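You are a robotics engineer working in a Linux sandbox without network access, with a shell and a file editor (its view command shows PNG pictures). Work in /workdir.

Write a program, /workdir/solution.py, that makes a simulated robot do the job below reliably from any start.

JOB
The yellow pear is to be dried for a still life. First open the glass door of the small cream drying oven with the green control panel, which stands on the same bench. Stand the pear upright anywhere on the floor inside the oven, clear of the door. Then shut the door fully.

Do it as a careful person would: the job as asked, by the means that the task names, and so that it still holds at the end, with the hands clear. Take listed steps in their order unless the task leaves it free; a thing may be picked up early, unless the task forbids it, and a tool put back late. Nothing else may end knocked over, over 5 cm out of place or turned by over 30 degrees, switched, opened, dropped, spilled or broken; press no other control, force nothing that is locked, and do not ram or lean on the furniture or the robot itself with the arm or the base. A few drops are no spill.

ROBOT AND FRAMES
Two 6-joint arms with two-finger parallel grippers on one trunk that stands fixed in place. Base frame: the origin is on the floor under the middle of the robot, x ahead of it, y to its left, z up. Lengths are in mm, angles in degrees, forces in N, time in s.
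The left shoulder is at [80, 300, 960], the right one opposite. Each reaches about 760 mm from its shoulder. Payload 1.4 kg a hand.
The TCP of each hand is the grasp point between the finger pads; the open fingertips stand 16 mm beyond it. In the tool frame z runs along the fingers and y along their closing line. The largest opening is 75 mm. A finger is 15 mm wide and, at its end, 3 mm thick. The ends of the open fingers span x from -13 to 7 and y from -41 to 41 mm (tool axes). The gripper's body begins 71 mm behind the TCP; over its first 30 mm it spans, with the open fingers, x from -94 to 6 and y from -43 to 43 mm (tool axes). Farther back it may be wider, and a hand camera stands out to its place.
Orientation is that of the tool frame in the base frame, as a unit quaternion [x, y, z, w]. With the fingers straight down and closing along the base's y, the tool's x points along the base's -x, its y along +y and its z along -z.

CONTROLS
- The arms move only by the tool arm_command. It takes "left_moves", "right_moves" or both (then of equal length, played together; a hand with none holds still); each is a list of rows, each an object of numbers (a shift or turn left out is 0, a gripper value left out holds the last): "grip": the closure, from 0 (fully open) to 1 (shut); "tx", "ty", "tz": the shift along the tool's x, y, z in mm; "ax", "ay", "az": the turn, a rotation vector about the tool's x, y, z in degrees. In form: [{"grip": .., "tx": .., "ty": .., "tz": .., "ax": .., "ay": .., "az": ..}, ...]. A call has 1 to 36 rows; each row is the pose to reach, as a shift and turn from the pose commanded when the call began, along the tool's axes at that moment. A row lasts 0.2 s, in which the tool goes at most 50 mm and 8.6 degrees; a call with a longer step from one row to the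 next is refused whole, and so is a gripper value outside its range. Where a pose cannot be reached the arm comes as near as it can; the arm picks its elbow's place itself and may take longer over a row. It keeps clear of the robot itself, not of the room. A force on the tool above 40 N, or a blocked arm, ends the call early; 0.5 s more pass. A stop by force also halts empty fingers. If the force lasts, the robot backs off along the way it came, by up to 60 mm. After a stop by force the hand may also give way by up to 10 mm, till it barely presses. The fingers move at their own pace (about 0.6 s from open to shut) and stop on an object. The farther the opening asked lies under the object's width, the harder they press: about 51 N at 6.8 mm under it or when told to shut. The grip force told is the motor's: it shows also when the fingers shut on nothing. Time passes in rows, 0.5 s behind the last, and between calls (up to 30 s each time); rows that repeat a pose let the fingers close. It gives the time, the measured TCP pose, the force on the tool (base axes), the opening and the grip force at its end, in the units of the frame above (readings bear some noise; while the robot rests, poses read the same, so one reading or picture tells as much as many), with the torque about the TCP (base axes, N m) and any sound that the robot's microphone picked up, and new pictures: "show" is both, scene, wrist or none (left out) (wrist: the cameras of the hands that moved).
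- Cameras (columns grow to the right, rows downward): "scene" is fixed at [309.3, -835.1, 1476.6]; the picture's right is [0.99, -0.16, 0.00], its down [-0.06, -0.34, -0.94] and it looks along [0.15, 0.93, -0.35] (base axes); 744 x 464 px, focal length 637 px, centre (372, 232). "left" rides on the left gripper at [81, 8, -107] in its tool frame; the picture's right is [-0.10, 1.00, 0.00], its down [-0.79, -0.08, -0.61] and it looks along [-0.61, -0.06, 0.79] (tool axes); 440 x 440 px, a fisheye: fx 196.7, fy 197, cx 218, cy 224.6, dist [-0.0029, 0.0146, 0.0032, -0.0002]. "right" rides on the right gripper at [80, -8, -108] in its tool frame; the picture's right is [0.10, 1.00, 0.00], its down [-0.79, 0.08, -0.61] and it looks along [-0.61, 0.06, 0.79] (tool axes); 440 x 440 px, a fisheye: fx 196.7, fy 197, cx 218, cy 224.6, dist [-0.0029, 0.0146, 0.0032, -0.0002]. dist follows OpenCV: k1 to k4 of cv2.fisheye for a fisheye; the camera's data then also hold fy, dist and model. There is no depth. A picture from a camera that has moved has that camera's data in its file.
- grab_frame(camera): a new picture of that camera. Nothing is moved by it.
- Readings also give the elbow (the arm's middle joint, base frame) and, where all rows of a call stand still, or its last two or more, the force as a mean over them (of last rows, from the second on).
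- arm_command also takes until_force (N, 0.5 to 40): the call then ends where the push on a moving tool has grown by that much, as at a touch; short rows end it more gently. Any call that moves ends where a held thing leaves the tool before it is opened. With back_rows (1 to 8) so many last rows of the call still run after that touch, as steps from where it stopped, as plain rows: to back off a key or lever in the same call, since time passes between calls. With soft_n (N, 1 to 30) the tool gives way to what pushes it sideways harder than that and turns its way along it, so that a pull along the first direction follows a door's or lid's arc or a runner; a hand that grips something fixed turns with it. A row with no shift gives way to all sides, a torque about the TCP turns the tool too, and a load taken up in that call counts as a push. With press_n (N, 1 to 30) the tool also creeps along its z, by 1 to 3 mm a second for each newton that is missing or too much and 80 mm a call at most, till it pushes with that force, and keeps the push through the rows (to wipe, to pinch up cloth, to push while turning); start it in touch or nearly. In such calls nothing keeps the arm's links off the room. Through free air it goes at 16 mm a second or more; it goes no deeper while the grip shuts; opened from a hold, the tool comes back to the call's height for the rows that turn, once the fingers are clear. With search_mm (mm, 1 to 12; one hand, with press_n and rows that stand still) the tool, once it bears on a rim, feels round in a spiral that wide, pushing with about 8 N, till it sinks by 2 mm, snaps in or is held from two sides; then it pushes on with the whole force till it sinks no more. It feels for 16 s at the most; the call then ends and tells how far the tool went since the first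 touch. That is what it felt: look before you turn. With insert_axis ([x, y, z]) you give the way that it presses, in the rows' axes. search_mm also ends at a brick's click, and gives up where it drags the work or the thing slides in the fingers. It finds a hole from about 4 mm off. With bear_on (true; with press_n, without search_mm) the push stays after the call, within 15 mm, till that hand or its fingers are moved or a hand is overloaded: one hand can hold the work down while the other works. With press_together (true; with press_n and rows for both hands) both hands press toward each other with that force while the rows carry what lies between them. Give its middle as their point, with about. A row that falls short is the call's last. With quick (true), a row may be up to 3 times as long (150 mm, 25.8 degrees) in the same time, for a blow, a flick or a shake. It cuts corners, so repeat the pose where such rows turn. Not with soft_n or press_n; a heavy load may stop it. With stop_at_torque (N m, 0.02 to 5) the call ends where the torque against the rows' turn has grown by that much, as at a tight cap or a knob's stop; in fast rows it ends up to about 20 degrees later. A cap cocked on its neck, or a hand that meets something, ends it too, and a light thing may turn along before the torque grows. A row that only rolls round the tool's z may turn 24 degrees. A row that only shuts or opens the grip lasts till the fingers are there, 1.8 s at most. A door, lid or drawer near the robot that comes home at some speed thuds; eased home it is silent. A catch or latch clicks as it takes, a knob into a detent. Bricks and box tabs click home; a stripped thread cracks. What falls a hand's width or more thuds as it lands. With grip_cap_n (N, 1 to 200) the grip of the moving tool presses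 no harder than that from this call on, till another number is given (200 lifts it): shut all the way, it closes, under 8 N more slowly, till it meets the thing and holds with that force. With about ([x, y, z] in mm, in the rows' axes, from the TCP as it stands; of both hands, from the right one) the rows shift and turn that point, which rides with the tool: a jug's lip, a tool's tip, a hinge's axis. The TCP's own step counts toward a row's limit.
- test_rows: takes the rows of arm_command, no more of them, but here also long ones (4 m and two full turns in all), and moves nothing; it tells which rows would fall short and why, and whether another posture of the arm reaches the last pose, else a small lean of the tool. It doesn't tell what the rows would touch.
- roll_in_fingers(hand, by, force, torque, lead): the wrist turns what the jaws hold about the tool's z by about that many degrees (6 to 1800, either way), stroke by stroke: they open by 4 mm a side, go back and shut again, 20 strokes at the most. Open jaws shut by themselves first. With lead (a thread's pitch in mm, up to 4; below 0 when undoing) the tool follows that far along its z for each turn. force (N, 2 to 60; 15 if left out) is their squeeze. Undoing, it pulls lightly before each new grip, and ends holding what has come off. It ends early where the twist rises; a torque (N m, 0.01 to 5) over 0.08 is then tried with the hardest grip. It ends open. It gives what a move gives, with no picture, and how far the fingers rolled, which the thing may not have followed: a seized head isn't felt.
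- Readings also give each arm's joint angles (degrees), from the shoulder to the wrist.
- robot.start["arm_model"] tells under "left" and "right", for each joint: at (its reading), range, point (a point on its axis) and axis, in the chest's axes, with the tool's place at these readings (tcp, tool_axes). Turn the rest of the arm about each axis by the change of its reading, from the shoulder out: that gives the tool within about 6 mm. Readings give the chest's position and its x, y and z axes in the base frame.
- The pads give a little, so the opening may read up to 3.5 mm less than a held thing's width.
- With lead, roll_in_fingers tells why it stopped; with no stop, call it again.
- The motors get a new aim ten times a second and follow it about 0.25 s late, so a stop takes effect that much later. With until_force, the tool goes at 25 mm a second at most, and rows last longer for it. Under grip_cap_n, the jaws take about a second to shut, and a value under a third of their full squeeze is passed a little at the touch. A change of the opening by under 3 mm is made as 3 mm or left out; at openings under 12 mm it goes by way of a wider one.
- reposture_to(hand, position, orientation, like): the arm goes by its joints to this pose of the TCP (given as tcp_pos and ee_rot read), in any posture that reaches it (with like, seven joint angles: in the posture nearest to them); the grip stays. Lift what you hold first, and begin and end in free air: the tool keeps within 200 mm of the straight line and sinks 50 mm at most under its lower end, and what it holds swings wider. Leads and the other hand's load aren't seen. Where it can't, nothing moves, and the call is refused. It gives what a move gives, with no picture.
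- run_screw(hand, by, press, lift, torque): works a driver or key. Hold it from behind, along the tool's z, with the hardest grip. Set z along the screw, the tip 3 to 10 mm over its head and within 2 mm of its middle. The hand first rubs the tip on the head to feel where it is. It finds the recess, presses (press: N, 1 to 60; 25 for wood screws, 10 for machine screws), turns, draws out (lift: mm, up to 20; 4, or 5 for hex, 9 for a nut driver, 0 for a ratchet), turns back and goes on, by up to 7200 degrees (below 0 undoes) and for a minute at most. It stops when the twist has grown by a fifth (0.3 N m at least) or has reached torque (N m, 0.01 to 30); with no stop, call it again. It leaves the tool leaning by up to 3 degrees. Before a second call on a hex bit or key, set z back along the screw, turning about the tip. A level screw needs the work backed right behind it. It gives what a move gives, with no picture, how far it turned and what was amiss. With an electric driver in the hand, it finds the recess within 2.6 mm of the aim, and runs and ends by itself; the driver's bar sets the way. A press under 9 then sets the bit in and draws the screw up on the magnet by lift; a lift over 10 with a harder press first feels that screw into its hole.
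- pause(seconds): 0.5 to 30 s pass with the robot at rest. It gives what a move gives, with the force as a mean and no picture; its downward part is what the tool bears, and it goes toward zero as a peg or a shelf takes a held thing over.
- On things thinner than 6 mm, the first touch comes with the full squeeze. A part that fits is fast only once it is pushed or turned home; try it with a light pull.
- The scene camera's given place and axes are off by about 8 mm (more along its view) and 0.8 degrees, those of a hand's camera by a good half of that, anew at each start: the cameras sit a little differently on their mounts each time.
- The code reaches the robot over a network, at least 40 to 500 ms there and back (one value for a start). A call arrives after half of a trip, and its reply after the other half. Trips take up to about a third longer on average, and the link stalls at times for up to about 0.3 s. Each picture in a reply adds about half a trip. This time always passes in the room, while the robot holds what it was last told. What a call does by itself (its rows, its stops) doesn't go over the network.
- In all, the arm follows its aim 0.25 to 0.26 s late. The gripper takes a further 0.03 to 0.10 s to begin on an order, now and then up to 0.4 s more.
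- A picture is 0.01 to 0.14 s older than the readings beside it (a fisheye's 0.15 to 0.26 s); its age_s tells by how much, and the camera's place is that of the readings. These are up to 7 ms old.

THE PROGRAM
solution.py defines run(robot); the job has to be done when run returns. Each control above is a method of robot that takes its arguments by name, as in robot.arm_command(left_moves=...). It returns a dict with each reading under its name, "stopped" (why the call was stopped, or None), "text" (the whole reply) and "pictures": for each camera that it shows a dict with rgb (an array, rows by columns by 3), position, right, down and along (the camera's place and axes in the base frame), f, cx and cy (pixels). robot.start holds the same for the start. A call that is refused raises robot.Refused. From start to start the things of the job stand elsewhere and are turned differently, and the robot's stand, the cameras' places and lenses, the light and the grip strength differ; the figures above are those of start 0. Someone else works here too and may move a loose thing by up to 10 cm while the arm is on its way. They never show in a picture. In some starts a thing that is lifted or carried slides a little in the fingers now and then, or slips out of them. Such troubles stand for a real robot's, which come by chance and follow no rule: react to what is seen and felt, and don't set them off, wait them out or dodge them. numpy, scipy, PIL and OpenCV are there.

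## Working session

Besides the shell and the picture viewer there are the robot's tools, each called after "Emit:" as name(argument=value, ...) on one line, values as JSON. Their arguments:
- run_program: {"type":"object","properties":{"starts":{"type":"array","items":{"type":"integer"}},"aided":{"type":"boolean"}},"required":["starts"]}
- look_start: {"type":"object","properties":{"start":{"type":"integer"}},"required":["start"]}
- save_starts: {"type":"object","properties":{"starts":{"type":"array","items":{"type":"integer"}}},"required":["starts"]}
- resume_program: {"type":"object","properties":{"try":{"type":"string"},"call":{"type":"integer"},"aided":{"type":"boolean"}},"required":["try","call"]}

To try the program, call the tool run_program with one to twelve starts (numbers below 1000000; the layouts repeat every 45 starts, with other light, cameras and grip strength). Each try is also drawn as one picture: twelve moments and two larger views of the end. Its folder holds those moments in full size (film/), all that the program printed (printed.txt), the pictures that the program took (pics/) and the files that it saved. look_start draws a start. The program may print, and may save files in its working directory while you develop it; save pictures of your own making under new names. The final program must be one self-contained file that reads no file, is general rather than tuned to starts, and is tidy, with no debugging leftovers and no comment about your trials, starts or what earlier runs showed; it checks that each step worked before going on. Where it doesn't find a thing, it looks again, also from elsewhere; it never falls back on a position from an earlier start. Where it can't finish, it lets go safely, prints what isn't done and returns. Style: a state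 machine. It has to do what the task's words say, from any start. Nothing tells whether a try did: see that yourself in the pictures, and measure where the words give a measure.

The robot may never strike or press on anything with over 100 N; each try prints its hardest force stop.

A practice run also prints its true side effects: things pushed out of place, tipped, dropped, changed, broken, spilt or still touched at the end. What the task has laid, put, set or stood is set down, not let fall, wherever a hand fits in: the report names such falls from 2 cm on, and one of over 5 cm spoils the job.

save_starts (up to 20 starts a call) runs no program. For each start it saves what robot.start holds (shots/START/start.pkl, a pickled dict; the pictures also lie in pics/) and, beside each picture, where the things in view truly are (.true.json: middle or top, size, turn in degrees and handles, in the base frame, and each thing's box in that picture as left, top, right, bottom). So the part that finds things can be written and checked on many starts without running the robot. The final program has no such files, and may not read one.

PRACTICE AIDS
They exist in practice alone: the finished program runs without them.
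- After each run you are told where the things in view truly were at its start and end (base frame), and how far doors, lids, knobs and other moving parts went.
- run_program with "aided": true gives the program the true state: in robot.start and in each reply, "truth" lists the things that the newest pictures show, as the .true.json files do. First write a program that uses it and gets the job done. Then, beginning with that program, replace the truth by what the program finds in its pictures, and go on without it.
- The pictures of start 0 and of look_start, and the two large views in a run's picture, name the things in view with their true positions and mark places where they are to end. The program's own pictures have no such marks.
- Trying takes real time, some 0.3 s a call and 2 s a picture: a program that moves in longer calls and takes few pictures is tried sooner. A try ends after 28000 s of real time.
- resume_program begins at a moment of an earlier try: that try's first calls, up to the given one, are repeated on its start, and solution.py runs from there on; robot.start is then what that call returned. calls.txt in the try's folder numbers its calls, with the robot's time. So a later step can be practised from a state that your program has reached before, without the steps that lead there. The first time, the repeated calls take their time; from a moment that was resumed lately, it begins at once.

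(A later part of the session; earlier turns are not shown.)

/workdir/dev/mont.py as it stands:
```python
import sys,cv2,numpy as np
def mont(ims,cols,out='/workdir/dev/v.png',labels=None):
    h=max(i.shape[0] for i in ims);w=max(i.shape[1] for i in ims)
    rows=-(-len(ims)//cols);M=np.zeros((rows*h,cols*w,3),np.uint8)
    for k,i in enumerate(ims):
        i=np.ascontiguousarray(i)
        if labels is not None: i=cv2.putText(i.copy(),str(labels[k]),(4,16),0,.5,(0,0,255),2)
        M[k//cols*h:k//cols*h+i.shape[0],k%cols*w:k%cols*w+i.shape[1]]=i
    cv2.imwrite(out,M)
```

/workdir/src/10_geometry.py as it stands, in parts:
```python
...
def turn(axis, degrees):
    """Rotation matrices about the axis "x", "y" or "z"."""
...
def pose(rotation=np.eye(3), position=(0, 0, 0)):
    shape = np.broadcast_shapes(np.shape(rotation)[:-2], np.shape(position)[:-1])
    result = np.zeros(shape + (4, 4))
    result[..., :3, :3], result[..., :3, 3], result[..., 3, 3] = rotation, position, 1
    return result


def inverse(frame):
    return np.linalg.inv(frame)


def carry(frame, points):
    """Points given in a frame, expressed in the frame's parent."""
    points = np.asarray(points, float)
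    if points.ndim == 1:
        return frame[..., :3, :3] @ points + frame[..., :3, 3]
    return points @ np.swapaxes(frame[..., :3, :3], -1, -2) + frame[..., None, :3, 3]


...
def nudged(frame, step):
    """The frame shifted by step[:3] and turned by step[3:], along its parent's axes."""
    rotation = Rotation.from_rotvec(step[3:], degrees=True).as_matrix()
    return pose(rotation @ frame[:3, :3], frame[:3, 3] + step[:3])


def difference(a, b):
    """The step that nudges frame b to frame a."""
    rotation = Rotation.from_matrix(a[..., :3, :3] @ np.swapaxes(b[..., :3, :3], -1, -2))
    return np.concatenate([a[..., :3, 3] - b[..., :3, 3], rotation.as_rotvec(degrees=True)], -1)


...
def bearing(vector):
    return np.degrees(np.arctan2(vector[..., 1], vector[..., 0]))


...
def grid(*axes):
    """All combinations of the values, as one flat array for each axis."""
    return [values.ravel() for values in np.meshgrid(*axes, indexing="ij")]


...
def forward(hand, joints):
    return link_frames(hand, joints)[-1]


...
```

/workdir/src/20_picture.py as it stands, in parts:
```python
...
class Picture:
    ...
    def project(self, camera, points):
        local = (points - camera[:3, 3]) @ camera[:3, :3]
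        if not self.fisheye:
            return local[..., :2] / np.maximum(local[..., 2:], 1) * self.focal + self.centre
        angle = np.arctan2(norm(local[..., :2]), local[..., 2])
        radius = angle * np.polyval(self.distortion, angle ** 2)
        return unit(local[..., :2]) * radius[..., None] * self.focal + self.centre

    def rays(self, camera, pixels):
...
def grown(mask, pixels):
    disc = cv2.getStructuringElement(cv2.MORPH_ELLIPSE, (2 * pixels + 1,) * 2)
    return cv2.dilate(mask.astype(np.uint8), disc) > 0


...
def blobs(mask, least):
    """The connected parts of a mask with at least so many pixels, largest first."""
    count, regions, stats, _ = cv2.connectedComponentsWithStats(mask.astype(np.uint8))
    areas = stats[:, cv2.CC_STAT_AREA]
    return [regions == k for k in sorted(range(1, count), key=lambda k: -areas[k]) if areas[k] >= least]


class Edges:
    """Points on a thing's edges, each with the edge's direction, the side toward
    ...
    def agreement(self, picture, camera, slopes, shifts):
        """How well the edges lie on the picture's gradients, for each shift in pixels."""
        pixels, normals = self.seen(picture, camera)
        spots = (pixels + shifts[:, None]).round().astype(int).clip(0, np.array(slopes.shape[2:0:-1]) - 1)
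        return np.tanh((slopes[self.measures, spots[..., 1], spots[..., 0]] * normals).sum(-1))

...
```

View /workdir/dev/v.png

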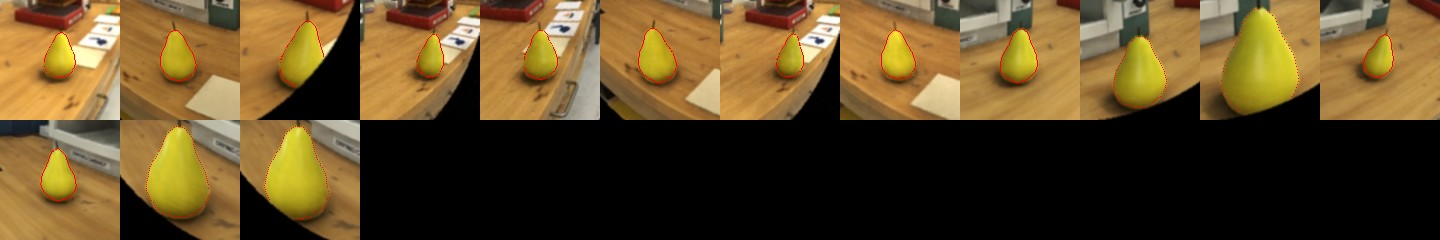

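```bash
cd /workdir/src; cat > 30_models.py <<'E'


# -------------------------------------------------------- shapes of the things
# The oven's frame has its origin on the bench under the door's hinge; x points
# into the oven, y to the left and z up. All plans are made in this frame.

FRONT, OVEN_LEFT, PANEL_LEFT, OVEN_RIGHT, OVEN_HEIGHT = 16.0, 2.0, -318.0, -407.0, 289.0
CHAMBER_LEFT, CHAMBER_RIGHT, FLOOR, CEILING = -13.0, -303.0, 50.0, 275.0
DOOR_WIDTH, DOOR_THICKNESS, DOOR_BOTTOM, DOOR_TOP, DOOR_STOP = 316.0, 13.0, 52.0, 288.0, 115.0
WINDOW = (-26.0, -279.5, 78.0, 262.0)
HANDLE = np.array([-36.0, -296, 170])
PANEL_MIDDLE = np.array([FRONT, -363, 150])
BENCH_EDGE = -303.0

# Radius and height of the pear's outline, from the middle of its foot to its top.
PEAR_OUTLINE = np.array([(0, 0), (13, 0), (24, 5), (31, 16), (33, 26), (30, 42), (25.5, 53),
                         (19.5, 65), (13, 85), (4, 95), (0, 95)], float)
PEAR_RADIUS = 33.0
PEAR_SPHERES = np.array([(0, 0, 31, 32), (0, 0, 58, 23), (0, 0, 82, 14), (0, 0, 103, 6)], float)


def door_pose(angle):
    return pose(turn("z", -np.asarray(angle, float)))


def upright_lines(x, y, low, high, rising, measure, count):
    return [((x, y, low), (x, y, high), rising * Y_AXIS, measure, count)]


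def level_lines(x, left, right, z, rising, measure, count):
    return [((x, left, z), (x, right, z), rising * Z_AXIS, measure, count)]


def patch_lines(left, right, low, high, brighter, count):
    return (upright_lines(FRONT, left, low, high, -brighter, BRIGHT, count)
            + upright_lines(FRONT, right, low, high, brighter, BRIGHT, count)
            + level_lines(FRONT, left, right, low, brighter, BRIGHT, 7)
            + level_lines(FRONT, left, right, high, -brighter, BRIGHT, 7))


def oven_edges(eye, door_shut):
    """The edges of the oven's front that show from a place."""
    x, y, z = eye
    lines = (patch_lines(-333, -393, 209.5, 231, -1, 3)        # display
             + patch_lines(-330, -396, 65, 131.5, 1, 7)        # plate of the power knob
             + level_lines(FRONT, OVEN_LEFT, OVEN_RIGHT, 0.7, -1, WARM, 32)
             + upright_lines(FRONT, PANEL_LEFT, 0, FLOOR, 1, BRIGHT, 4))
    if z < OVEN_HEIGHT:
        lines += level_lines(FRONT, PANEL_LEFT, OVEN_RIGHT, OVEN_HEIGHT, 1, BRIGHT, 8)
    if y > OVEN_RIGHT:
        lines += upright_lines(FRONT, OVEN_RIGHT, 0, OVEN_HEIGHT, -1, BRIGHT, 20)
    else:
        lines += [((FRONT, OVEN_RIGHT, 0.7), (300, OVEN_RIGHT, 0.7), -Z_AXIS, WARM, 12)]
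    if y < OVEN_LEFT:
        lines += upright_lines(FRONT, OVEN_LEFT, 0, FLOOR, 1, WARM, 4)
    if door_shut and y > -300:
        lines += upright_lines(0, -DOOR_WIDTH, DOOR_BOTTOM, DOOR_TOP, 1, BRIGHT, 16)
    else:
        lines += upright_lines(FRONT, PANEL_LEFT, FLOOR, OVEN_HEIGHT, 1, BRIGHT, 16)
    if door_shut:
        left, right, low, high = WINDOW
        lines += (level_lines(0, 0, -DOOR_WIDTH, DOOR_BOTTOM, 1, BRIGHT, 20)
                  + level_lines(0, left, right, high, 1, BRIGHT, 16)
                  + level_lines(DOOR_THICKNESS * (z > low), left, right, low, -1, BRIGHT, 16)
                  + upright_lines(DOOR_THICKNESS * (y < left), left, low, high, 1, BRIGHT, 12)
                  + upright_lines(DOOR_THICKNESS * (y > right), right, low, high, -1, BRIGHT, 12))
    return Edges(lines)


def finger_edges(hand):
    """The outline of the open fingers as their own camera sees it, in the tool frame."""
    outlines = [(-1, [(-3.2, 37.5, 15.8), (-20.1, 37.5, -1.5), (-35, 37.5, -25.2), (-48.7, 37.5, -45.7)]),
                (1, [(7, 40, 10.4), (7, 45.3, -18.7), (7, 52.8, -38), (7, 62.3, -53.9)]),
                (1, [(-0.5, -37.5, 14.7), (-17.6, -37.5, -1), (-29, -37.5, -19.8), (-38.3, -37.5, -35.6)]),
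                (-1, [(7, -40.5, 10.3), (7, -45.3, -14.5), (7, -54.1, -35.4), (7, -60.2, -52), (7, -60.3, -65.6)])]
    flip = np.array([1, MIRROR[hand], 1])
    return Edges([(a * flip, b * flip, rising * flip * Y_AXIS, BRIGHT, 5)
                  for rising, corners in outlines for a, b in zip(corners, corners[1:])])


def box_outline(low, high):
    """Points along the edges of a box."""
    shares = np.array(grid(*[np.linspace(0, 1, 9)] * 3)).T
    return low + shares[(shares % 1 == 0).sum(1) >= 2] * np.subtract(high, low)


def gripper_parts(opening):
    """Points whose hulls cover the fingers and the gripper's body, in the tool frame."""
    finger = np.array([(7, 0, 16), (7, 3.5, 16), (-6, 0, 16), (-20, 0, -2), (-55, 0, -55),
                       (7, 0, -60), (7, 25, -54), (7, 25, -68)]) + opening / 2 * Y_AXIS
    return [finger, finger * [1, -1, 1], box_outline((-94, -55, -101), (6, 55, -62)),
            box_outline((-74, -28, -230), (-14, 28, -100))]
E
cat > 40_sight.py <<'E'


# -------------------------------------------------- finding the oven and hands

def tool_reading(reply, hand):
    """The joint angles and the tool's base-frame pose, as the motors tell them."""
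    rotation = Rotation.from_quat(reply[hand + "_ee_rot"]).as_matrix()
    return np.delete(reply[hand + "_joint angles"], 2), pose(rotation, reply[hand + "_tcp_pos"])


class View(Picture):
    """A hand camera's picture with the readings that go with it."""

    def __init__(self, reply, hand):
        super().__init__(reply["pictures"][hand])
        self.hand, self.reading = hand, tool_reading(reply, hand)
        self.opening = reply[hand + "_gripper_width"]

    def covered(self, camera, parts):
        mask = np.zeros(self.outside.shape, np.uint8)
        for points in parts:
            cv2.fillConvexPoly(mask, cv2.convexHull(self.project(camera, points).round().astype(np.int32)), 1)
        return mask > 0


class Calibration:
    """A Kalman estimate of the oven's place and of each arm's joint offsets and
    camera mount, corrected by the edges of the oven and of the fingers."""

    OVEN = slice(0, 4)
    JOINTS = {"left": slice(4, 10), "right": slice(16, 22)}
    MOUNT = {"left": slice(10, 16), "right": slice(22, 28)}
    SLACK = np.diag([0.7, 0.7, 0.7, 0.15, 0.15, 0.15]) ** 2

    def __init__(self, start):
        arm = [0.5, 0.7, 0.7, 2.5, 2.0, 2.5] + [4.5, 3.0, 5.0, 0.5, 0.5, 0.5]
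        self.state, self.covariance = np.zeros(28), np.diag([80, 80, 80, 10] + 2 * arm) ** 2
        views = [View(start, hand) for hand in MIRROR]
        self.given_mount = {view.hand: inverse(view.reading[1]) @ view.given_pose for view in views}
        self.last_joints = {view.hand: view.reading[0] for view in views}

    def oven(self, state=None):
        *position, yaw = (self.state if state is None else state)[self.OVEN]
        return pose(turn("z", yaw), position)

    def offsets(self, hand):
        return self.state[self.JOINTS[hand]]

    def mount(self, hand, state=None):
        return nudged(self.given_mount[hand], (self.state if state is None else state)[self.MOUNT[hand]])

    def tool(self, hand, reading, state=None):
        """The tool's true pose in the oven's frame."""
        joints, as_read = reading
        offsets = (self.state if state is None else state)[self.JOINTS[hand]]
        return (inverse(self.oven(state)) @ forward(hand, joints + offsets)
                @ inverse(forward(hand, joints)) @ as_read)

    def camera(self, view, state=None):
        return self.tool(view.hand, view.reading, state) @ self.mount(view.hand, state)

    def own_hand(self, view):
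        return grown(view.covered(self.mount(view.hand), gripper_parts(view.opening)), 3)

    def correct(self, predict, picture, edges, hidden, guesses, least):
        """Fits the edges from each guess and takes the best fit into the estimate, if it is sound."""
        camera = predict(self.state)
        slope = np.array([difference(predict(self.state + 0.01 * e), camera) for e in np.eye(28)]).T / 0.01
        spread = slope @ self.covariance @ slope.T + self.SLACK
        step, information, agreeing, share = max(
            (edges.fit(picture, camera, spread, hidden, guess) for guess in guesses), key=lambda fit: fit[2])
        gain = self.covariance @ slope.T @ np.linalg.inv(spread)
        if agreeing < least or share < 0.55 or step @ np.linalg.solve(spread, step) > 60:
            return False
        remaining = np.linalg.inv(np.linalg.inv(spread) + information)
        self.state = self.state + gain @ step
        self.covariance = self.covariance - gain @ (spread - remaining) @ gain.T
        return True

    def see_fingers(self, view):
        edges, mount = finger_edges(view.hand), self.mount(view.hand)
        slopes = view.slopes(2, view.outside)
        shifts = np.array(grid(*[np.arange(-16, 17, 2)] * 2)).T
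        guesses = []
        for depth in (-12, -4, 4, 12):
            step = np.r_[mount[:3, 2] * depth, 0, 0, 0]
            shift = shifts[edges.agreement(view, nudged(mount, step), slopes, shifts).mean(1).argmax()]
            guesses.append(step - np.r_[mount[:3, :2] @ shift * 0.6, 0, 0, 0])
        return self.correct(lambda state: self.mount(view.hand, state), view, edges, view.outside, guesses, 40)

    def see_oven(self, view, door):
        """Corrects the estimate by a view of the oven with its door at about this angle."""
        travel = abs(view.reading[0] - self.last_joints[view.hand])
        self.last_joints[view.hand] = view.reading[0]
        index = np.arange(28)[self.JOINTS[view.hand]]
        self.covariance[index, index] += (0.05 + 0.004 * travel) ** 2
        camera = self.camera(view)
        hidden = view.outside | self.own_hand(view) | grown(view.pear_coloured, 3)
        if door > 0:
            leaf = box_outline((HANDLE[0], -DOOR_WIDTH, DOOR_BOTTOM), (DOOR_THICKNESS, 0, DOOR_TOP))
            hidden |= view.covered(camera, [carry(door_pose(door), leaf)])
        edges, slopes = oven_edges(camera[:3, 3], door == 0), view.slopes(2, hidden)
        unsure = np.sqrt(self.covariance[index, index].max()) > 1.2
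        guesses = [np.zeros(6)]
        if unsure:
            steps = np.c_[np.zeros((1183, 3)), np.array(grid(np.arange(-6, 7, 2), *[np.linspace(-9, 9, 13)] * 2)).T]
            merits = [edges.agreement(view, nudged(camera, step), slopes, np.zeros((1, 2))).mean() for step in steps]
            guesses += list(steps[np.argsort(merits)[-3:]])
        return self.correct(lambda state: self.camera(view, state), view, edges, hidden, guesses, 40)

    def find_oven(self, views):
        """Tries the oven's outline at every green patch, distance and turn; True if one fits."""
        shifts, trials = np.array(grid(*[np.arange(-12, 13, 2)] * 2)).T, []
        for view in views:
            camera = self.oven() @ self.camera(view)
            hidden = view.outside | self.own_hand(view)
            slopes = view.slopes(2, hidden)
            for blob in blobs(cv2.morphologyEx((view.panel_coloured & ~hidden).view(np.uint8),
                                               cv2.MORPH_CLOSE, np.ones((7, 7))), 150)[:3]:
                middle = np.argwhere(blob).mean(0)[::-1]
                for distance, slant in zip(*grid(np.geomspace(300, 1100, 16), np.arange(-60, 61, 10))):
                    def place(pixel):
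                        ray = view.rays(camera, pixel)
                        yaw = bearing(ray) + slant
                        return np.r_[camera[:3, 3] + distance * ray - turn("z", yaw) @ PANEL_MIDDLE, yaw]

                    eye = inverse(self.oven(place(middle))) @ camera
                    merit = oven_edges(eye[:3, 3], True).agreement(view, eye, slopes, shifts).mean(1)
                    trials.append((merit.max(), place(middle + shifts[merit.argmax()]), view))
        for merit, place, view in sorted(trials, key=lambda trial: -trial[0])[:6]:
            self.state[self.OVEN] = place
            if merit > 0.25 and self.see_oven(view, 0):
                return True
        return False
E
cat > ../dev/lib.py <<'E'
import glob,pickle,sys,time
for f in sorted(glob.glob('/workdir/src/[1-8]*.py')): exec(compile(open(f).read(),f,'exec'))
np.set_printoptions(precision=1,suppress=True,linewidth=170)
sys.path.insert(0,'/workdir/dev')
from mont import mont
def show(pic,camera,pts,z=1,col=(0,255,0),im=None,flip=True):
    if im is None: im=cv2.resize(pic.rgb[...,::-1].clip(0,255).astype(np.uint8),None,fx=z,fy=z,interpolation=cv2.INTER_CUBIC)
    elif flip: im=im[::-1,::-1].copy()
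    for u in pic.project(camera,np.asarray(pts,float)): cv2.circle(im,tuple(((u+.5)*z-.5).round().astype(int).clip(-9999,9999).tolist()),1 if z>1 else 0,col,-1)
    return im[::-1,::-1].copy() if flip else im
E
cd ../dev; cat > t1.py <<'E'
from lib import *
ims=[]
for s in (19,23,32):
    st=pickle.load(open(f'../shots/{s}/start.pkl','rb'));L=pickle.load(open(f'../runs/005_start{s}/log.pkl','rb'))
    c=Calibration(st)
    print([c.see_fingers(View(st,h)) for h in MIRROR],c.state[10:16],c.state[22:])
    V=[View(l['r'],l['hand']) for l in L if l['hand'] in l['r'].get('pictures',{}) and l['tag'] not in ('g0','g1','g2','g3','l10','l11')]
    V=[V[9]]+V[:9]+V[10:]
    t=time.time();print(c.find_oven(V[:2]),c.state[:4],time.time()-t)
    for v in V:
        a=c.camera(v);t=time.time();ok=c.see_oven(v,0);b=c.camera(v)
        if s==23:print(v.hand,ok,difference(b,a),c.state[:4],round(time.time()-t,2))
        elif not ok:print('fail')
        if s==19 and len(ims)<6:
            im=show(v,b,oven_edges(b[:3,3],True).points);m=c.own_hand(v)[::-1,::-1];im[m&~cv2.erode(m.astype(np.uint8),np.ones((3,3))).astype(bool)]=(0,0,255);im[v.panel_coloured[::-1,::-1]]//=2;ims.append(im)
    print(c.state)
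mont(ims[:3],3)
E
python3 t1.py
```

```text
[True, True] [-3.9  0.4  0.5  0.1 -0.  -0.1] [-3.4 -1.2 -0.   0.2  0.1 -0.1]
True [685.9 266.3 881.5  -1.4] 2.2564127445220947
[679.9 286.6 875.2   1.2  -1.3   0.9  -0.2   2.9  -0.3   1.9  -2.9   0.7   0.9   0.3  -0.2  -0.1   0.6   0.2   0.1  -0.6   0.1  -0.7  -2.2  -0.3   0.1   0.4  -0.5   0.1]
[True, True] [ 2.1  2.6 -3.6 -0.1  0.2 -0.1] [-1.5 -0.5  4.  -0.5 -0.1  0.1]
True [702.4 265.2 875.9  -1.1] 2.212897777557373
right True [ 0.9 -2.   0.3 -0.   0.   0. ] [713.6 257.6 875.7  -2.4] 0.23
left True [19.6  2.4  2.9  0.4 -3.5 -3.1] [704.1 265.4 875.3  -1.4] 0.23
left True [ 1.6 -0.5 -1.  -0.4  0.2 -0.4] [701.5 268.6 876.   -0.7] 0.02
left True [ 1.5  0.2 -2.7 -0.2  0.2 -0.1] [701.3 269.  876.3  -0.6] 0.02
left True [ 0.5  0.5 -1.2  0.1  0.   0.1] [701.1 268.7 876.7  -0.7] 0.02
left True [ 0.7 -0.1 -0.6  0.1 -0.   0. ] [701.5 268.4 876.5  -0.8] 0.02
left True [-0.1 -0.4 -0.4  0.2  0.1 -0.4] [701.  268.4 875.7  -0.8] 0.02
left True [-0.1  0.1 -0.6  0.1  0.   0.1] [701.4 268.3 875.7  -0.8] 0.03
left True [ 0.  -2.6  1.7 -0.3 -0.1 -0.4] [701.8 268.1 873.5  -0.9] 0.02
left True [-0.5  0.2  0.1  0.2  0.1  0.4] [702.3 267.9 873.1  -0.9] 0.02
left True [ 0.2  0.6  0.3  0.1 -0.1  0.1] [702.1 268.  873.1  -0.9] 0.02
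left True [-0.6  0.4  0.7 -0.1 -0.2  0.1] [702.6 267.8 873.   -0.9] 0.02
right True [ 4.1 -5.3 -2.2 -0.6 -0.1  0.1] [701.6 268.2 872.9  -0.8] 0.02
right True [ 1.5 -0.3 -1.5 -0.1 -0.2  0.2] [701.4 268.8 874.   -0.8] 0.02
right True [ 1.3 -1.1  0.1 -0.1  0.  -0. ] [701.1 268.  873.8  -0.8] 0.02
right True [ 0.7 -0.6  0.4 -0.1 -0.1  0.2] [700.8 267.  873.4  -0.8] 0.02
right True [-0.3  0.  -0.1  0.1 -0.  -0.1] [700.8 267.  873.3  -0.8] 0.02
[700.8 267.  873.3  -0.8   0.4   0.3  -0.3  -2.7  -1.1  -1.3   3.8   2.2  -4.2  -0.1  -0.3  -0.1  -1.4   0.9   0.1  -0.5  -1.   -2.7  -0.6  -0.2   5.1  -0.4  -0.7   0.1]
[True, True] [ 5.3  1.6 -3.8 -0.5  0.4  0.1] [ 4.7 -0.7 -8.6 -0.3  0.1  0. ]
True [682.2 292.5 876.6   1.1] 2.2390449047088623
[686.5 277.7 872.7   0.1   0.1   0.4   0.3   0.1   0.5  -3.3   6.6   0.7  -4.4  -0.6   0.1   0.1   0.    1.2  -0.1   1.2   0.8  -2.4   5.6   0.2  -7.4  -0.1  -0.5   0.1]
```

View /workdir/dev/v.png

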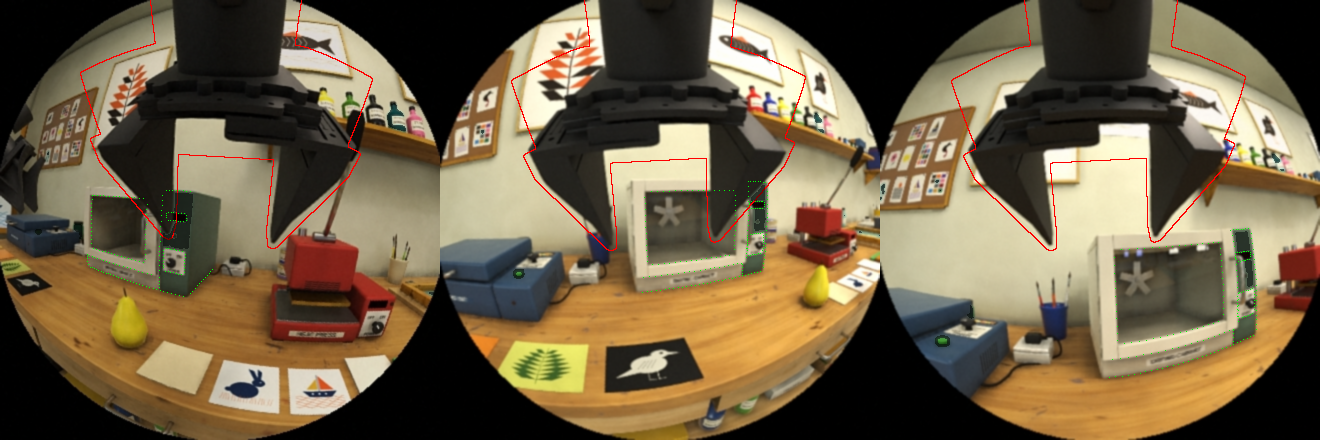

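```bash
cd /workdir && ls -la . src dev runs && cat src/10_geometry.py src/20_picture.py
```

```text
.:
total 40
drwxr-xr-x  8 agent agent 4096 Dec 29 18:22 .
drwxr-xr-x 22 root  root  4096 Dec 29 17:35 ..
drwxr-xr-x  2 agent agent 4096 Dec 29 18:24 dev
drwxr-xr-x  2 agent agent 4096 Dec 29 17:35 pics
drwxr-xr-x  6 agent agent 4096 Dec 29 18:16 runs
drwxr-xr-x 47 agent agent 4096 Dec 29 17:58 shots
-rw-r--r--  1 agent agent 4929 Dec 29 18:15 solution.py
drwxr-xr-x  2 agent agent 4096 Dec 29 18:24 src
drwxr-xr-x  3 agent agent 4096 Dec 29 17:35 start0

dev:
total 49144
drwxr-xr-x 2 agent agent     4096 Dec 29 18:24 .
drwxr-xr-x 8 agent agent     4096 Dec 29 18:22 ..
-rw-r--r-- 1 agent agent     2274 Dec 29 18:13 ba.py
-rw-r--r-- 1 agent agent 30573472 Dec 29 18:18 ba2.pkl
-rw-r--r-- 1 agent agent     1650 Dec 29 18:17 ba2.py
-rw-r--r-- 1 agent agent      720 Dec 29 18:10 e1.py
-rw-r--r-- 1 agent agent     1381 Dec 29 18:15 e2.py
-rw-r--r-- 1 agent agent     2796 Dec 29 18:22 fing.py
-rw-r--r-- 1 agent agent      961 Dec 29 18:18 fitq.py
-rw-r--r-- 1 agent agent      877 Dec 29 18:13 geo.py
-rw-r--r-- 1 agent agent     1069 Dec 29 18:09 k0.py
-rw-r--r-- 1 agent agent     3548 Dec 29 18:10 kin0.py
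-rw-r--r-- 1 agent agent      674 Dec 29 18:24 lib.py
-rw-r--r-- 1 agent agent  3081260 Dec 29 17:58 m0.png
-rw-r--r-- 1 agent agent  3089215 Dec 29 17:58 m12.png
-rw-r--r-- 1 agent agent  3391498 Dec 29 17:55 m18.png
-rw-r--r-- 1 agent agent  3068460 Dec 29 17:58 m24.png
-rw-r--r-- 1 agent agent  2966892 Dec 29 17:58 m36.png
-rw-r--r-- 1 agent agent  3314265 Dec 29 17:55 m6.png
-rw-r--r-- 1 agent agent      472 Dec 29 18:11 mont.py
-rw-r--r-- 1 agent agent     2406 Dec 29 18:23 pearfit.py
-rw-r--r-- 1 agent agent     1204 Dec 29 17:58 summ.py
-rw-r--r-- 1 agent agent      982 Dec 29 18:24 t1.py
-rw-r--r-- 1 agent agent     5437 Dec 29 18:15 trk.py
-rw-r--r-- 1 agent agent   740884 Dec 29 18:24 v.png

runs:
total 24
drwxr-xr-x 6 agent agent 4096 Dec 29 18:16 .
drwxr-xr-x 8 agent agent 4096 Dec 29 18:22 ..
drwxr-xr-x 4 agent agent 4096 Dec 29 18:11 004_start0
drwxr-xr-x 4 agent agent 4096 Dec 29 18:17 005_start19
drwxr-xr-x 4 agent agent 4096 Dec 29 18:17 005_start23
drwxr-xr-x 4 agent agent 4096 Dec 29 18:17 005_start32

src:
total 40
drwxr-xr-x 2 agent agent 4096 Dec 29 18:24 .
drwxr-xr-x 8 agent agent 4096 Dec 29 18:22 ..
-rw-r--r-- 1 agent agent 5240 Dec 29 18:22 10_geometry.py
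-rw-r--r-- 1 agent agent 7424 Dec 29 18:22 20_picture.py
-rw-r--r-- 1 agent agent 4676 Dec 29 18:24 30_models.py
-rw-r--r-- 1 agent agent 7059 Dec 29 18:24 40_sight.py
import cv2
import numpy as np
from scipy.ndimage import map_coordinates
from scipy.optimize import least_squares
from scipy.sparse.csgraph import dijkstra
from scipy.spatial.transform import Rotation

X_AXIS, Y_AXIS, Z_AXIS = np.eye(3)


# ------------------------------------------------------------------ geometry

def turn(axis, degrees):
    """Rotation matrices about the axis "x", "y" or "z"."""
    angle = np.radians(degrees)
    k = "xyz".index(axis)
    i, j = (k + 1) % 3, (k + 2) % 3
    rotation = np.zeros(np.shape(angle) + (3, 3))
    rotation[..., k, k] = 1
    rotation[..., i, i] = rotation[..., j, j] = np.cos(angle)
    rotation[..., j, i], rotation[..., i, j] = np.sin(angle), -np.sin(angle)
    return rotation


def pose(rotation=np.eye(3), position=(0, 0, 0)):
    shape = np.broadcast_shapes(np.shape(rotation)[:-2], np.shape(position)[:-1])
    result = np.zeros(shape + (4, 4))
    result[..., :3, :3], result[..., :3, 3], result[..., 3, 3] = rotation, position, 1
    return result


def inverse(frame):
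    return np.linalg.inv(frame)


def carry(frame, points):
    """Points given in a frame, expressed in the frame's parent."""
    points = np.asarray(points, float)
    if points.ndim == 1:
        return frame[..., :3, :3] @ points + frame[..., :3, 3]
    return points @ np.swapaxes(frame[..., :3, :3], -1, -2) + frame[..., None, :3, 3]


def shifted(frame, shift):
    return pose(frame[..., :3, :3], frame[..., :3, 3] + shift)


def nudged(frame, step):
    """The frame shifted by step[:3] and turned by step[3:], along its parent's axes."""
    rotation = Rotation.from_rotvec(step[3:], degrees=True).as_matrix()
    return pose(rotation @ frame[:3, :3], frame[:3, 3] + step[:3])


def difference(a, b):
    """The step that nudges frame b to frame a."""
    rotation = Rotation.from_matrix(a[..., :3, :3] @ np.swapaxes(b[..., :3, :3], -1, -2))
    return np.concatenate([a[..., :3, 3] - b[..., :3, 3], rotation.as_rotvec(degrees=True)], -1)


def norm(vectors):
    return np.linalg.norm(vectors, axis=-1)


def unit(vectors):
    return vectors / (norm(vectors)[..., None] + 1e-9)


def bearing(vector):
    return np.degrees(np.arctan2(vector[..., 1], vector[..., 0]))


def pointing(yaw, pitch, roll=0.0):
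    """Tool orientation: fingers toward yaw, sloping down by pitch, camera underneath."""
    return turn("z", yaw) @ turn("y", 90 + np.asarray(pitch)) @ turn("z", roll)


def straight(*frames):
    """Closely spaced poses along straight lines through the frames."""
    poses = [frames[0]]
    for a, b in zip(frames, frames[1:]):
        step = difference(b, a)
        count = int(max(norm(step[:3]) / 10, norm(step[3:]) / 3)) + 1
        poses += [nudged(a, step * k / count) for k in range(1, count + 1)]
    return np.array(poses)


def grid(*axes):
    """All combinations of the values, as one flat array for each axis."""
    return [values.ravel() for values in np.meshgrid(*axes, indexing="ij")]


# ---------------------------------------------------------------- kinematics

MIRROR = {"left": -1, "right": 1}
ARM_FOOT = {"left": np.array([60.0, 300, 960]), "right": np.array([60.0, -300, 960])}
SHOULDER_OFFSET, UPPER_ARM, FOREARM, WRIST_LINK = 20.0, 264.0, (-60.0, 0, 245.0), 74.0
WRIST_TO_TCP = np.array([44.0, 0, 166.3])
JOINT_LOW = np.array([-140.0, -85, 18, -86, 5, -115])
JOINT_HIGH = np.array([140.0, 115, 172, 86, 175, 115])
FULL_OPENING = 75.0


def link_frames(hand, joints):
    """Base-frame poses of upper arm, forearm, wrist link and tool."""
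    side, q = MIRROR[hand], np.moveaxis(joints, -1, 0)
    foot = pose(turn("z", side * q[0]), ARM_FOOT[hand])
    upper = foot @ pose(turn("y", q[1]), SHOULDER_OFFSET * X_AXIS)
    fore = upper @ pose(turn("y", q[2]), UPPER_ARM * Z_AXIS)
    wrist = fore @ pose(turn("y", q[3]), FOREARM)
    flange = wrist @ pose(turn("x", side * (q[4] - 90)) @ turn("z", side * q[5]), WRIST_LINK * Z_AXIS)
    return upper, fore, wrist, flange @ pose(position=WRIST_TO_TCP)


def forward(hand, joints):
    return link_frames(hand, joints)[-1]


def solve_joints(hand, tool):
    """Elbow-up joint angles for base-frame tool poses; NaN where they are too far."""
    side = MIRROR[hand]
    wrist = carry(tool, -WRIST_TO_TCP) - ARM_FOOT[hand]
    heading = bearing(wrist)
    local = turn("z", -heading) @ tool[..., :3, :3]
    slope = (np.degrees(np.arctan2(local[..., 0, 2], local[..., 2, 2])) + 60) % 360 - 60
    swivel = -np.degrees(np.arcsin(local[..., 1, 2].clip(-1, 1)))
    roll = bearing((turn("x", -swivel) @ turn("y", -slope) @ local)[..., 0])
    out = norm(wrist[..., :2]) - SHOULDER_OFFSET - WRIST_LINK * np.sin(np.radians(slope))
    up = wrist[..., 2] - WRIST_LINK * np.cos(np.radians(slope))
    fore = norm(FOREARM)
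    cosine = (out ** 2 + up ** 2 - UPPER_ARM ** 2 - fore ** 2) / (2 * UPPER_ARM * fore)
    bend = np.arccos(np.where(abs(cosine) <= 1, cosine, np.nan))
    shoulder = np.degrees(np.arctan2(out, up)
                          - np.arctan2(fore * np.sin(bend), UPPER_ARM + fore * np.cos(bend)))
    elbow = np.degrees(bend + np.arctan2(-FOREARM[0], FOREARM[2]))
    return np.stack([side * heading, shoulder, elbow, slope - shoulder - elbow,
                     90 + side * swivel, side * roll], -1)


# ------------------------------------------------------------------ pictures

BRIGHT, WARM, YELLOW = range(3)


class Picture:
    """A camera's picture, its lens, and the colour measures in which edges are sought."""

    def __init__(self, data):
        self.fisheye = data.get("model") == "fisheye"
        self.focal = np.array([data["f"], data.get("fy", data["f"])])
        self.centre = np.array([data["cx"], data["cy"]])
        self.distortion = np.r_[1, data["dist"]][::-1] if self.fisheye else None
        axes = np.array([data["right"], data["down"], data["along"]]).T
        self.given_pose = pose(Rotation.from_matrix(axes).as_matrix(), data["position"])
        self.rgb = cv2.GaussianBlur(data["rgb"].astype(np.float32), (0, 0), 0.7)
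        red, green, blue = np.moveaxis(self.rgb, 2, 0)
        grey = self.rgb.mean(2)
        self.level = grey[grey > 20].mean()
        yellow = green - 0.5 * red - 0.65 * blue
        self.measures = np.array([grey / (0.3 * self.level), (red - blue) / (0.36 * grey + 4),
                                  yellow / (0.2 * self.level)])
        self.pear_coloured = (yellow > 0.17 * green + 3) & (blue < 0.45 * green) & (green < 1.15 * red)
        self.panel_coloured = (green > 1.15 * red + 2) & (blue > 0.98 * red) & (green > 0.95 * blue)
        self.outside = np.zeros(grey.shape, bool)
        if self.fisheye:
            count, regions = cv2.connectedComponents((self.rgb.max(2) < 12).astype(np.uint8))
            corners = regions[[0, 0, -1, -1], [0, -1, 0, -1]]
            self.outside = grown(np.isin(regions, corners[corners > 0]), 3)

    def project(self, camera, points):
        local = (points - camera[:3, 3]) @ camera[:3, :3]
        if not self.fisheye:
            return local[..., :2] / np.maximum(local[..., 2:], 1) * self.focal + self.centre
        angle = np.arctan2(norm(local[..., :2]), local[..., 2])
        radius = angle * np.polyval(self.distortion, angle ** 2)
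        return unit(local[..., :2]) * radius[..., None] * self.focal + self.centre

    def rays(self, camera, pixels):
        flat = (np.asarray(pixels, float) - self.centre) / self.focal
        radius = norm(flat)
        angle = radius if self.fisheye else np.arctan(radius)
        for _ in range(4 * self.fisheye):
            angle = radius / np.polyval(self.distortion, angle ** 2)
        local = np.concatenate([unit(flat) * np.sin(angle)[..., None], np.cos(angle)[..., None]], -1)
        return local @ camera[:3, :3].T

    def find_edges(self, pixels, normals, measures, reach, hidden):
        """Where each measure rises along the normal, near the pixel; and which were found."""
        steps = np.arange(-reach - 1, reach + 1.1, 0.5)
        across = pixels[:, None] + normals[:, None] * steps[:, None]
        spots = across[:, :, None] + (normals[:, ::-1] * [1, -1])[:, None, None] * [[-1.5], [0], [1.5]]
        layer = np.broadcast_to(np.reshape(measures, (-1, 1, 1)), spots.shape[:3])
        values = map_coordinates(self.measures, [layer, spots[..., 1], spots[..., 0]],
                                 order=1, mode="nearest").mean(2)
        rise, steps = values[:, 4:] - values[:, :-4], steps[2:-2]
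        rise[lookup(hidden, across[:, 2:-2], True)] = 0
        before, here, after = rise[:, :-2], rise[:, 1:-1], rise[:, 2:]
        peak = (here > before) & (here >= after) & (before > 0) & (after > 0)
        merit = peak * here / (1 + abs(here)) * np.exp(-0.5 * (steps[1:-1] / reach) ** 2)
        best = np.arange(len(pixels)), merit.argmax(1)
        curvature = np.minimum(before[best] - 2 * here[best] + after[best], -1e-6)
        found = merit[best] > 0.13
        offset = found * (steps[1:-1][best[1]] + 0.25 * (before[best] - after[best]) / curvature)
        return pixels + normals * offset[:, None], found

    def slopes(self, blur, hidden):
        """Blurred gradients of the measures, for matching from far off."""
        smooth = np.array([cv2.GaussianBlur(layer, (0, 0), blur) for layer in self.measures])
        gradient = np.stack(np.gradient(smooth, axis=(2, 1)), -1)
        return 2 * blur * gradient * ~hidden[..., None]


def grown(mask, pixels):
    disc = cv2.getStructuringElement(cv2.MORPH_ELLIPSE, (2 * pixels + 1,) * 2)
    return cv2.dilate(mask.astype(np.uint8), disc) > 0


def lookup(mask, pixels, beyond):
    return map_coordinates(mask.view(np.uint8), [pixels[..., 1], pixels[..., 0]], order=0, cval=beyond) > 0


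def blobs(mask, least):
    """The connected parts of a mask with at least so many pixels, largest first."""
    count, regions, stats, _ = cv2.connectedComponentsWithStats(mask.astype(np.uint8))
    areas = stats[:, cv2.CC_STAT_AREA]
    return [regions == k for k in sorted(range(1, count), key=lambda k: -areas[k]) if areas[k] >= least]


class Edges:
    """Points on a thing's edges, each with the edge's direction, the side toward
    which a colour measure rises, and that measure."""

    def __init__(self, lines):
        rows = [[*(np.multiply(a, 1 - t) + np.multiply(b, t)), *unit(np.subtract(b, a)), *rising, measure]
                for a, b, rising, measure, count in lines for t in (np.arange(count) + 1) / (count + 1)]
        self.points, self.along, self.rising, measures = np.split(np.array(rows, float), [3, 6, 9], 1)
        self.measures = measures[:, 0].astype(int)

    def seen(self, picture, camera):
        pixels = picture.project(camera, self.points)
        normals = unit(picture.project(camera, self.points + self.along) - pixels)[:, ::-1] * [1, -1]
        side = ((picture.project(camera, self.points + self.rising) - pixels) * normals).sum(1)
        return pixels, normals * np.sign(side)[:, None]

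    def agreement(self, picture, camera, slopes, shifts):
        """How well the edges lie on the picture's gradients, for each shift in pixels."""
        pixels, normals = self.seen(picture, camera)
        spots = (pixels + shifts[:, None]).round().astype(int).clip(0, np.array(slopes.shape[2:0:-1]) - 1)
        return np.tanh((slopes[self.measures, spots[..., 1], spots[..., 0]] * normals).sum(-1))

    def fit(self, picture, camera, spread, hidden, step):
        """Refines a step away from the expected camera pose, whose covariance is spread.
        Returns the step, the information that the picture gave on it, the number
        of edge points that agree and their share among those in sight."""
        prior = np.linalg.cholesky(np.linalg.inv(spread)).T
        for reach in (6, 4, 3, 2, 2):
            pixels, normals = self.seen(picture, nudged(camera, step))
            targets, found = picture.find_edges(pixels, normals, self.measures, reach, hidden)

            def misses(trial):
                return ((picture.project(nudged(camera, trial), self.points) - targets) * normals).sum(1)

            for _ in range(3):
                miss = misses(step)
                slope = np.array([misses(step + 0.01 * e) - miss for e in np.eye(6)]).T / 0.01
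                weight = found / (1 + (miss / (reach / 3)) ** 2)
                information = slope.T @ (slope * weight[:, None])
                step = step - np.linalg.solve(information + prior.T @ prior,
                                              slope.T @ (weight * miss) + prior.T @ prior @ step)
        agreeing = (found & (abs(misses(step)) < 1.2)).sum()
        return step, information, agreeing, agreeing / max((~lookup(hidden, pixels, True)).sum(), 1)
```

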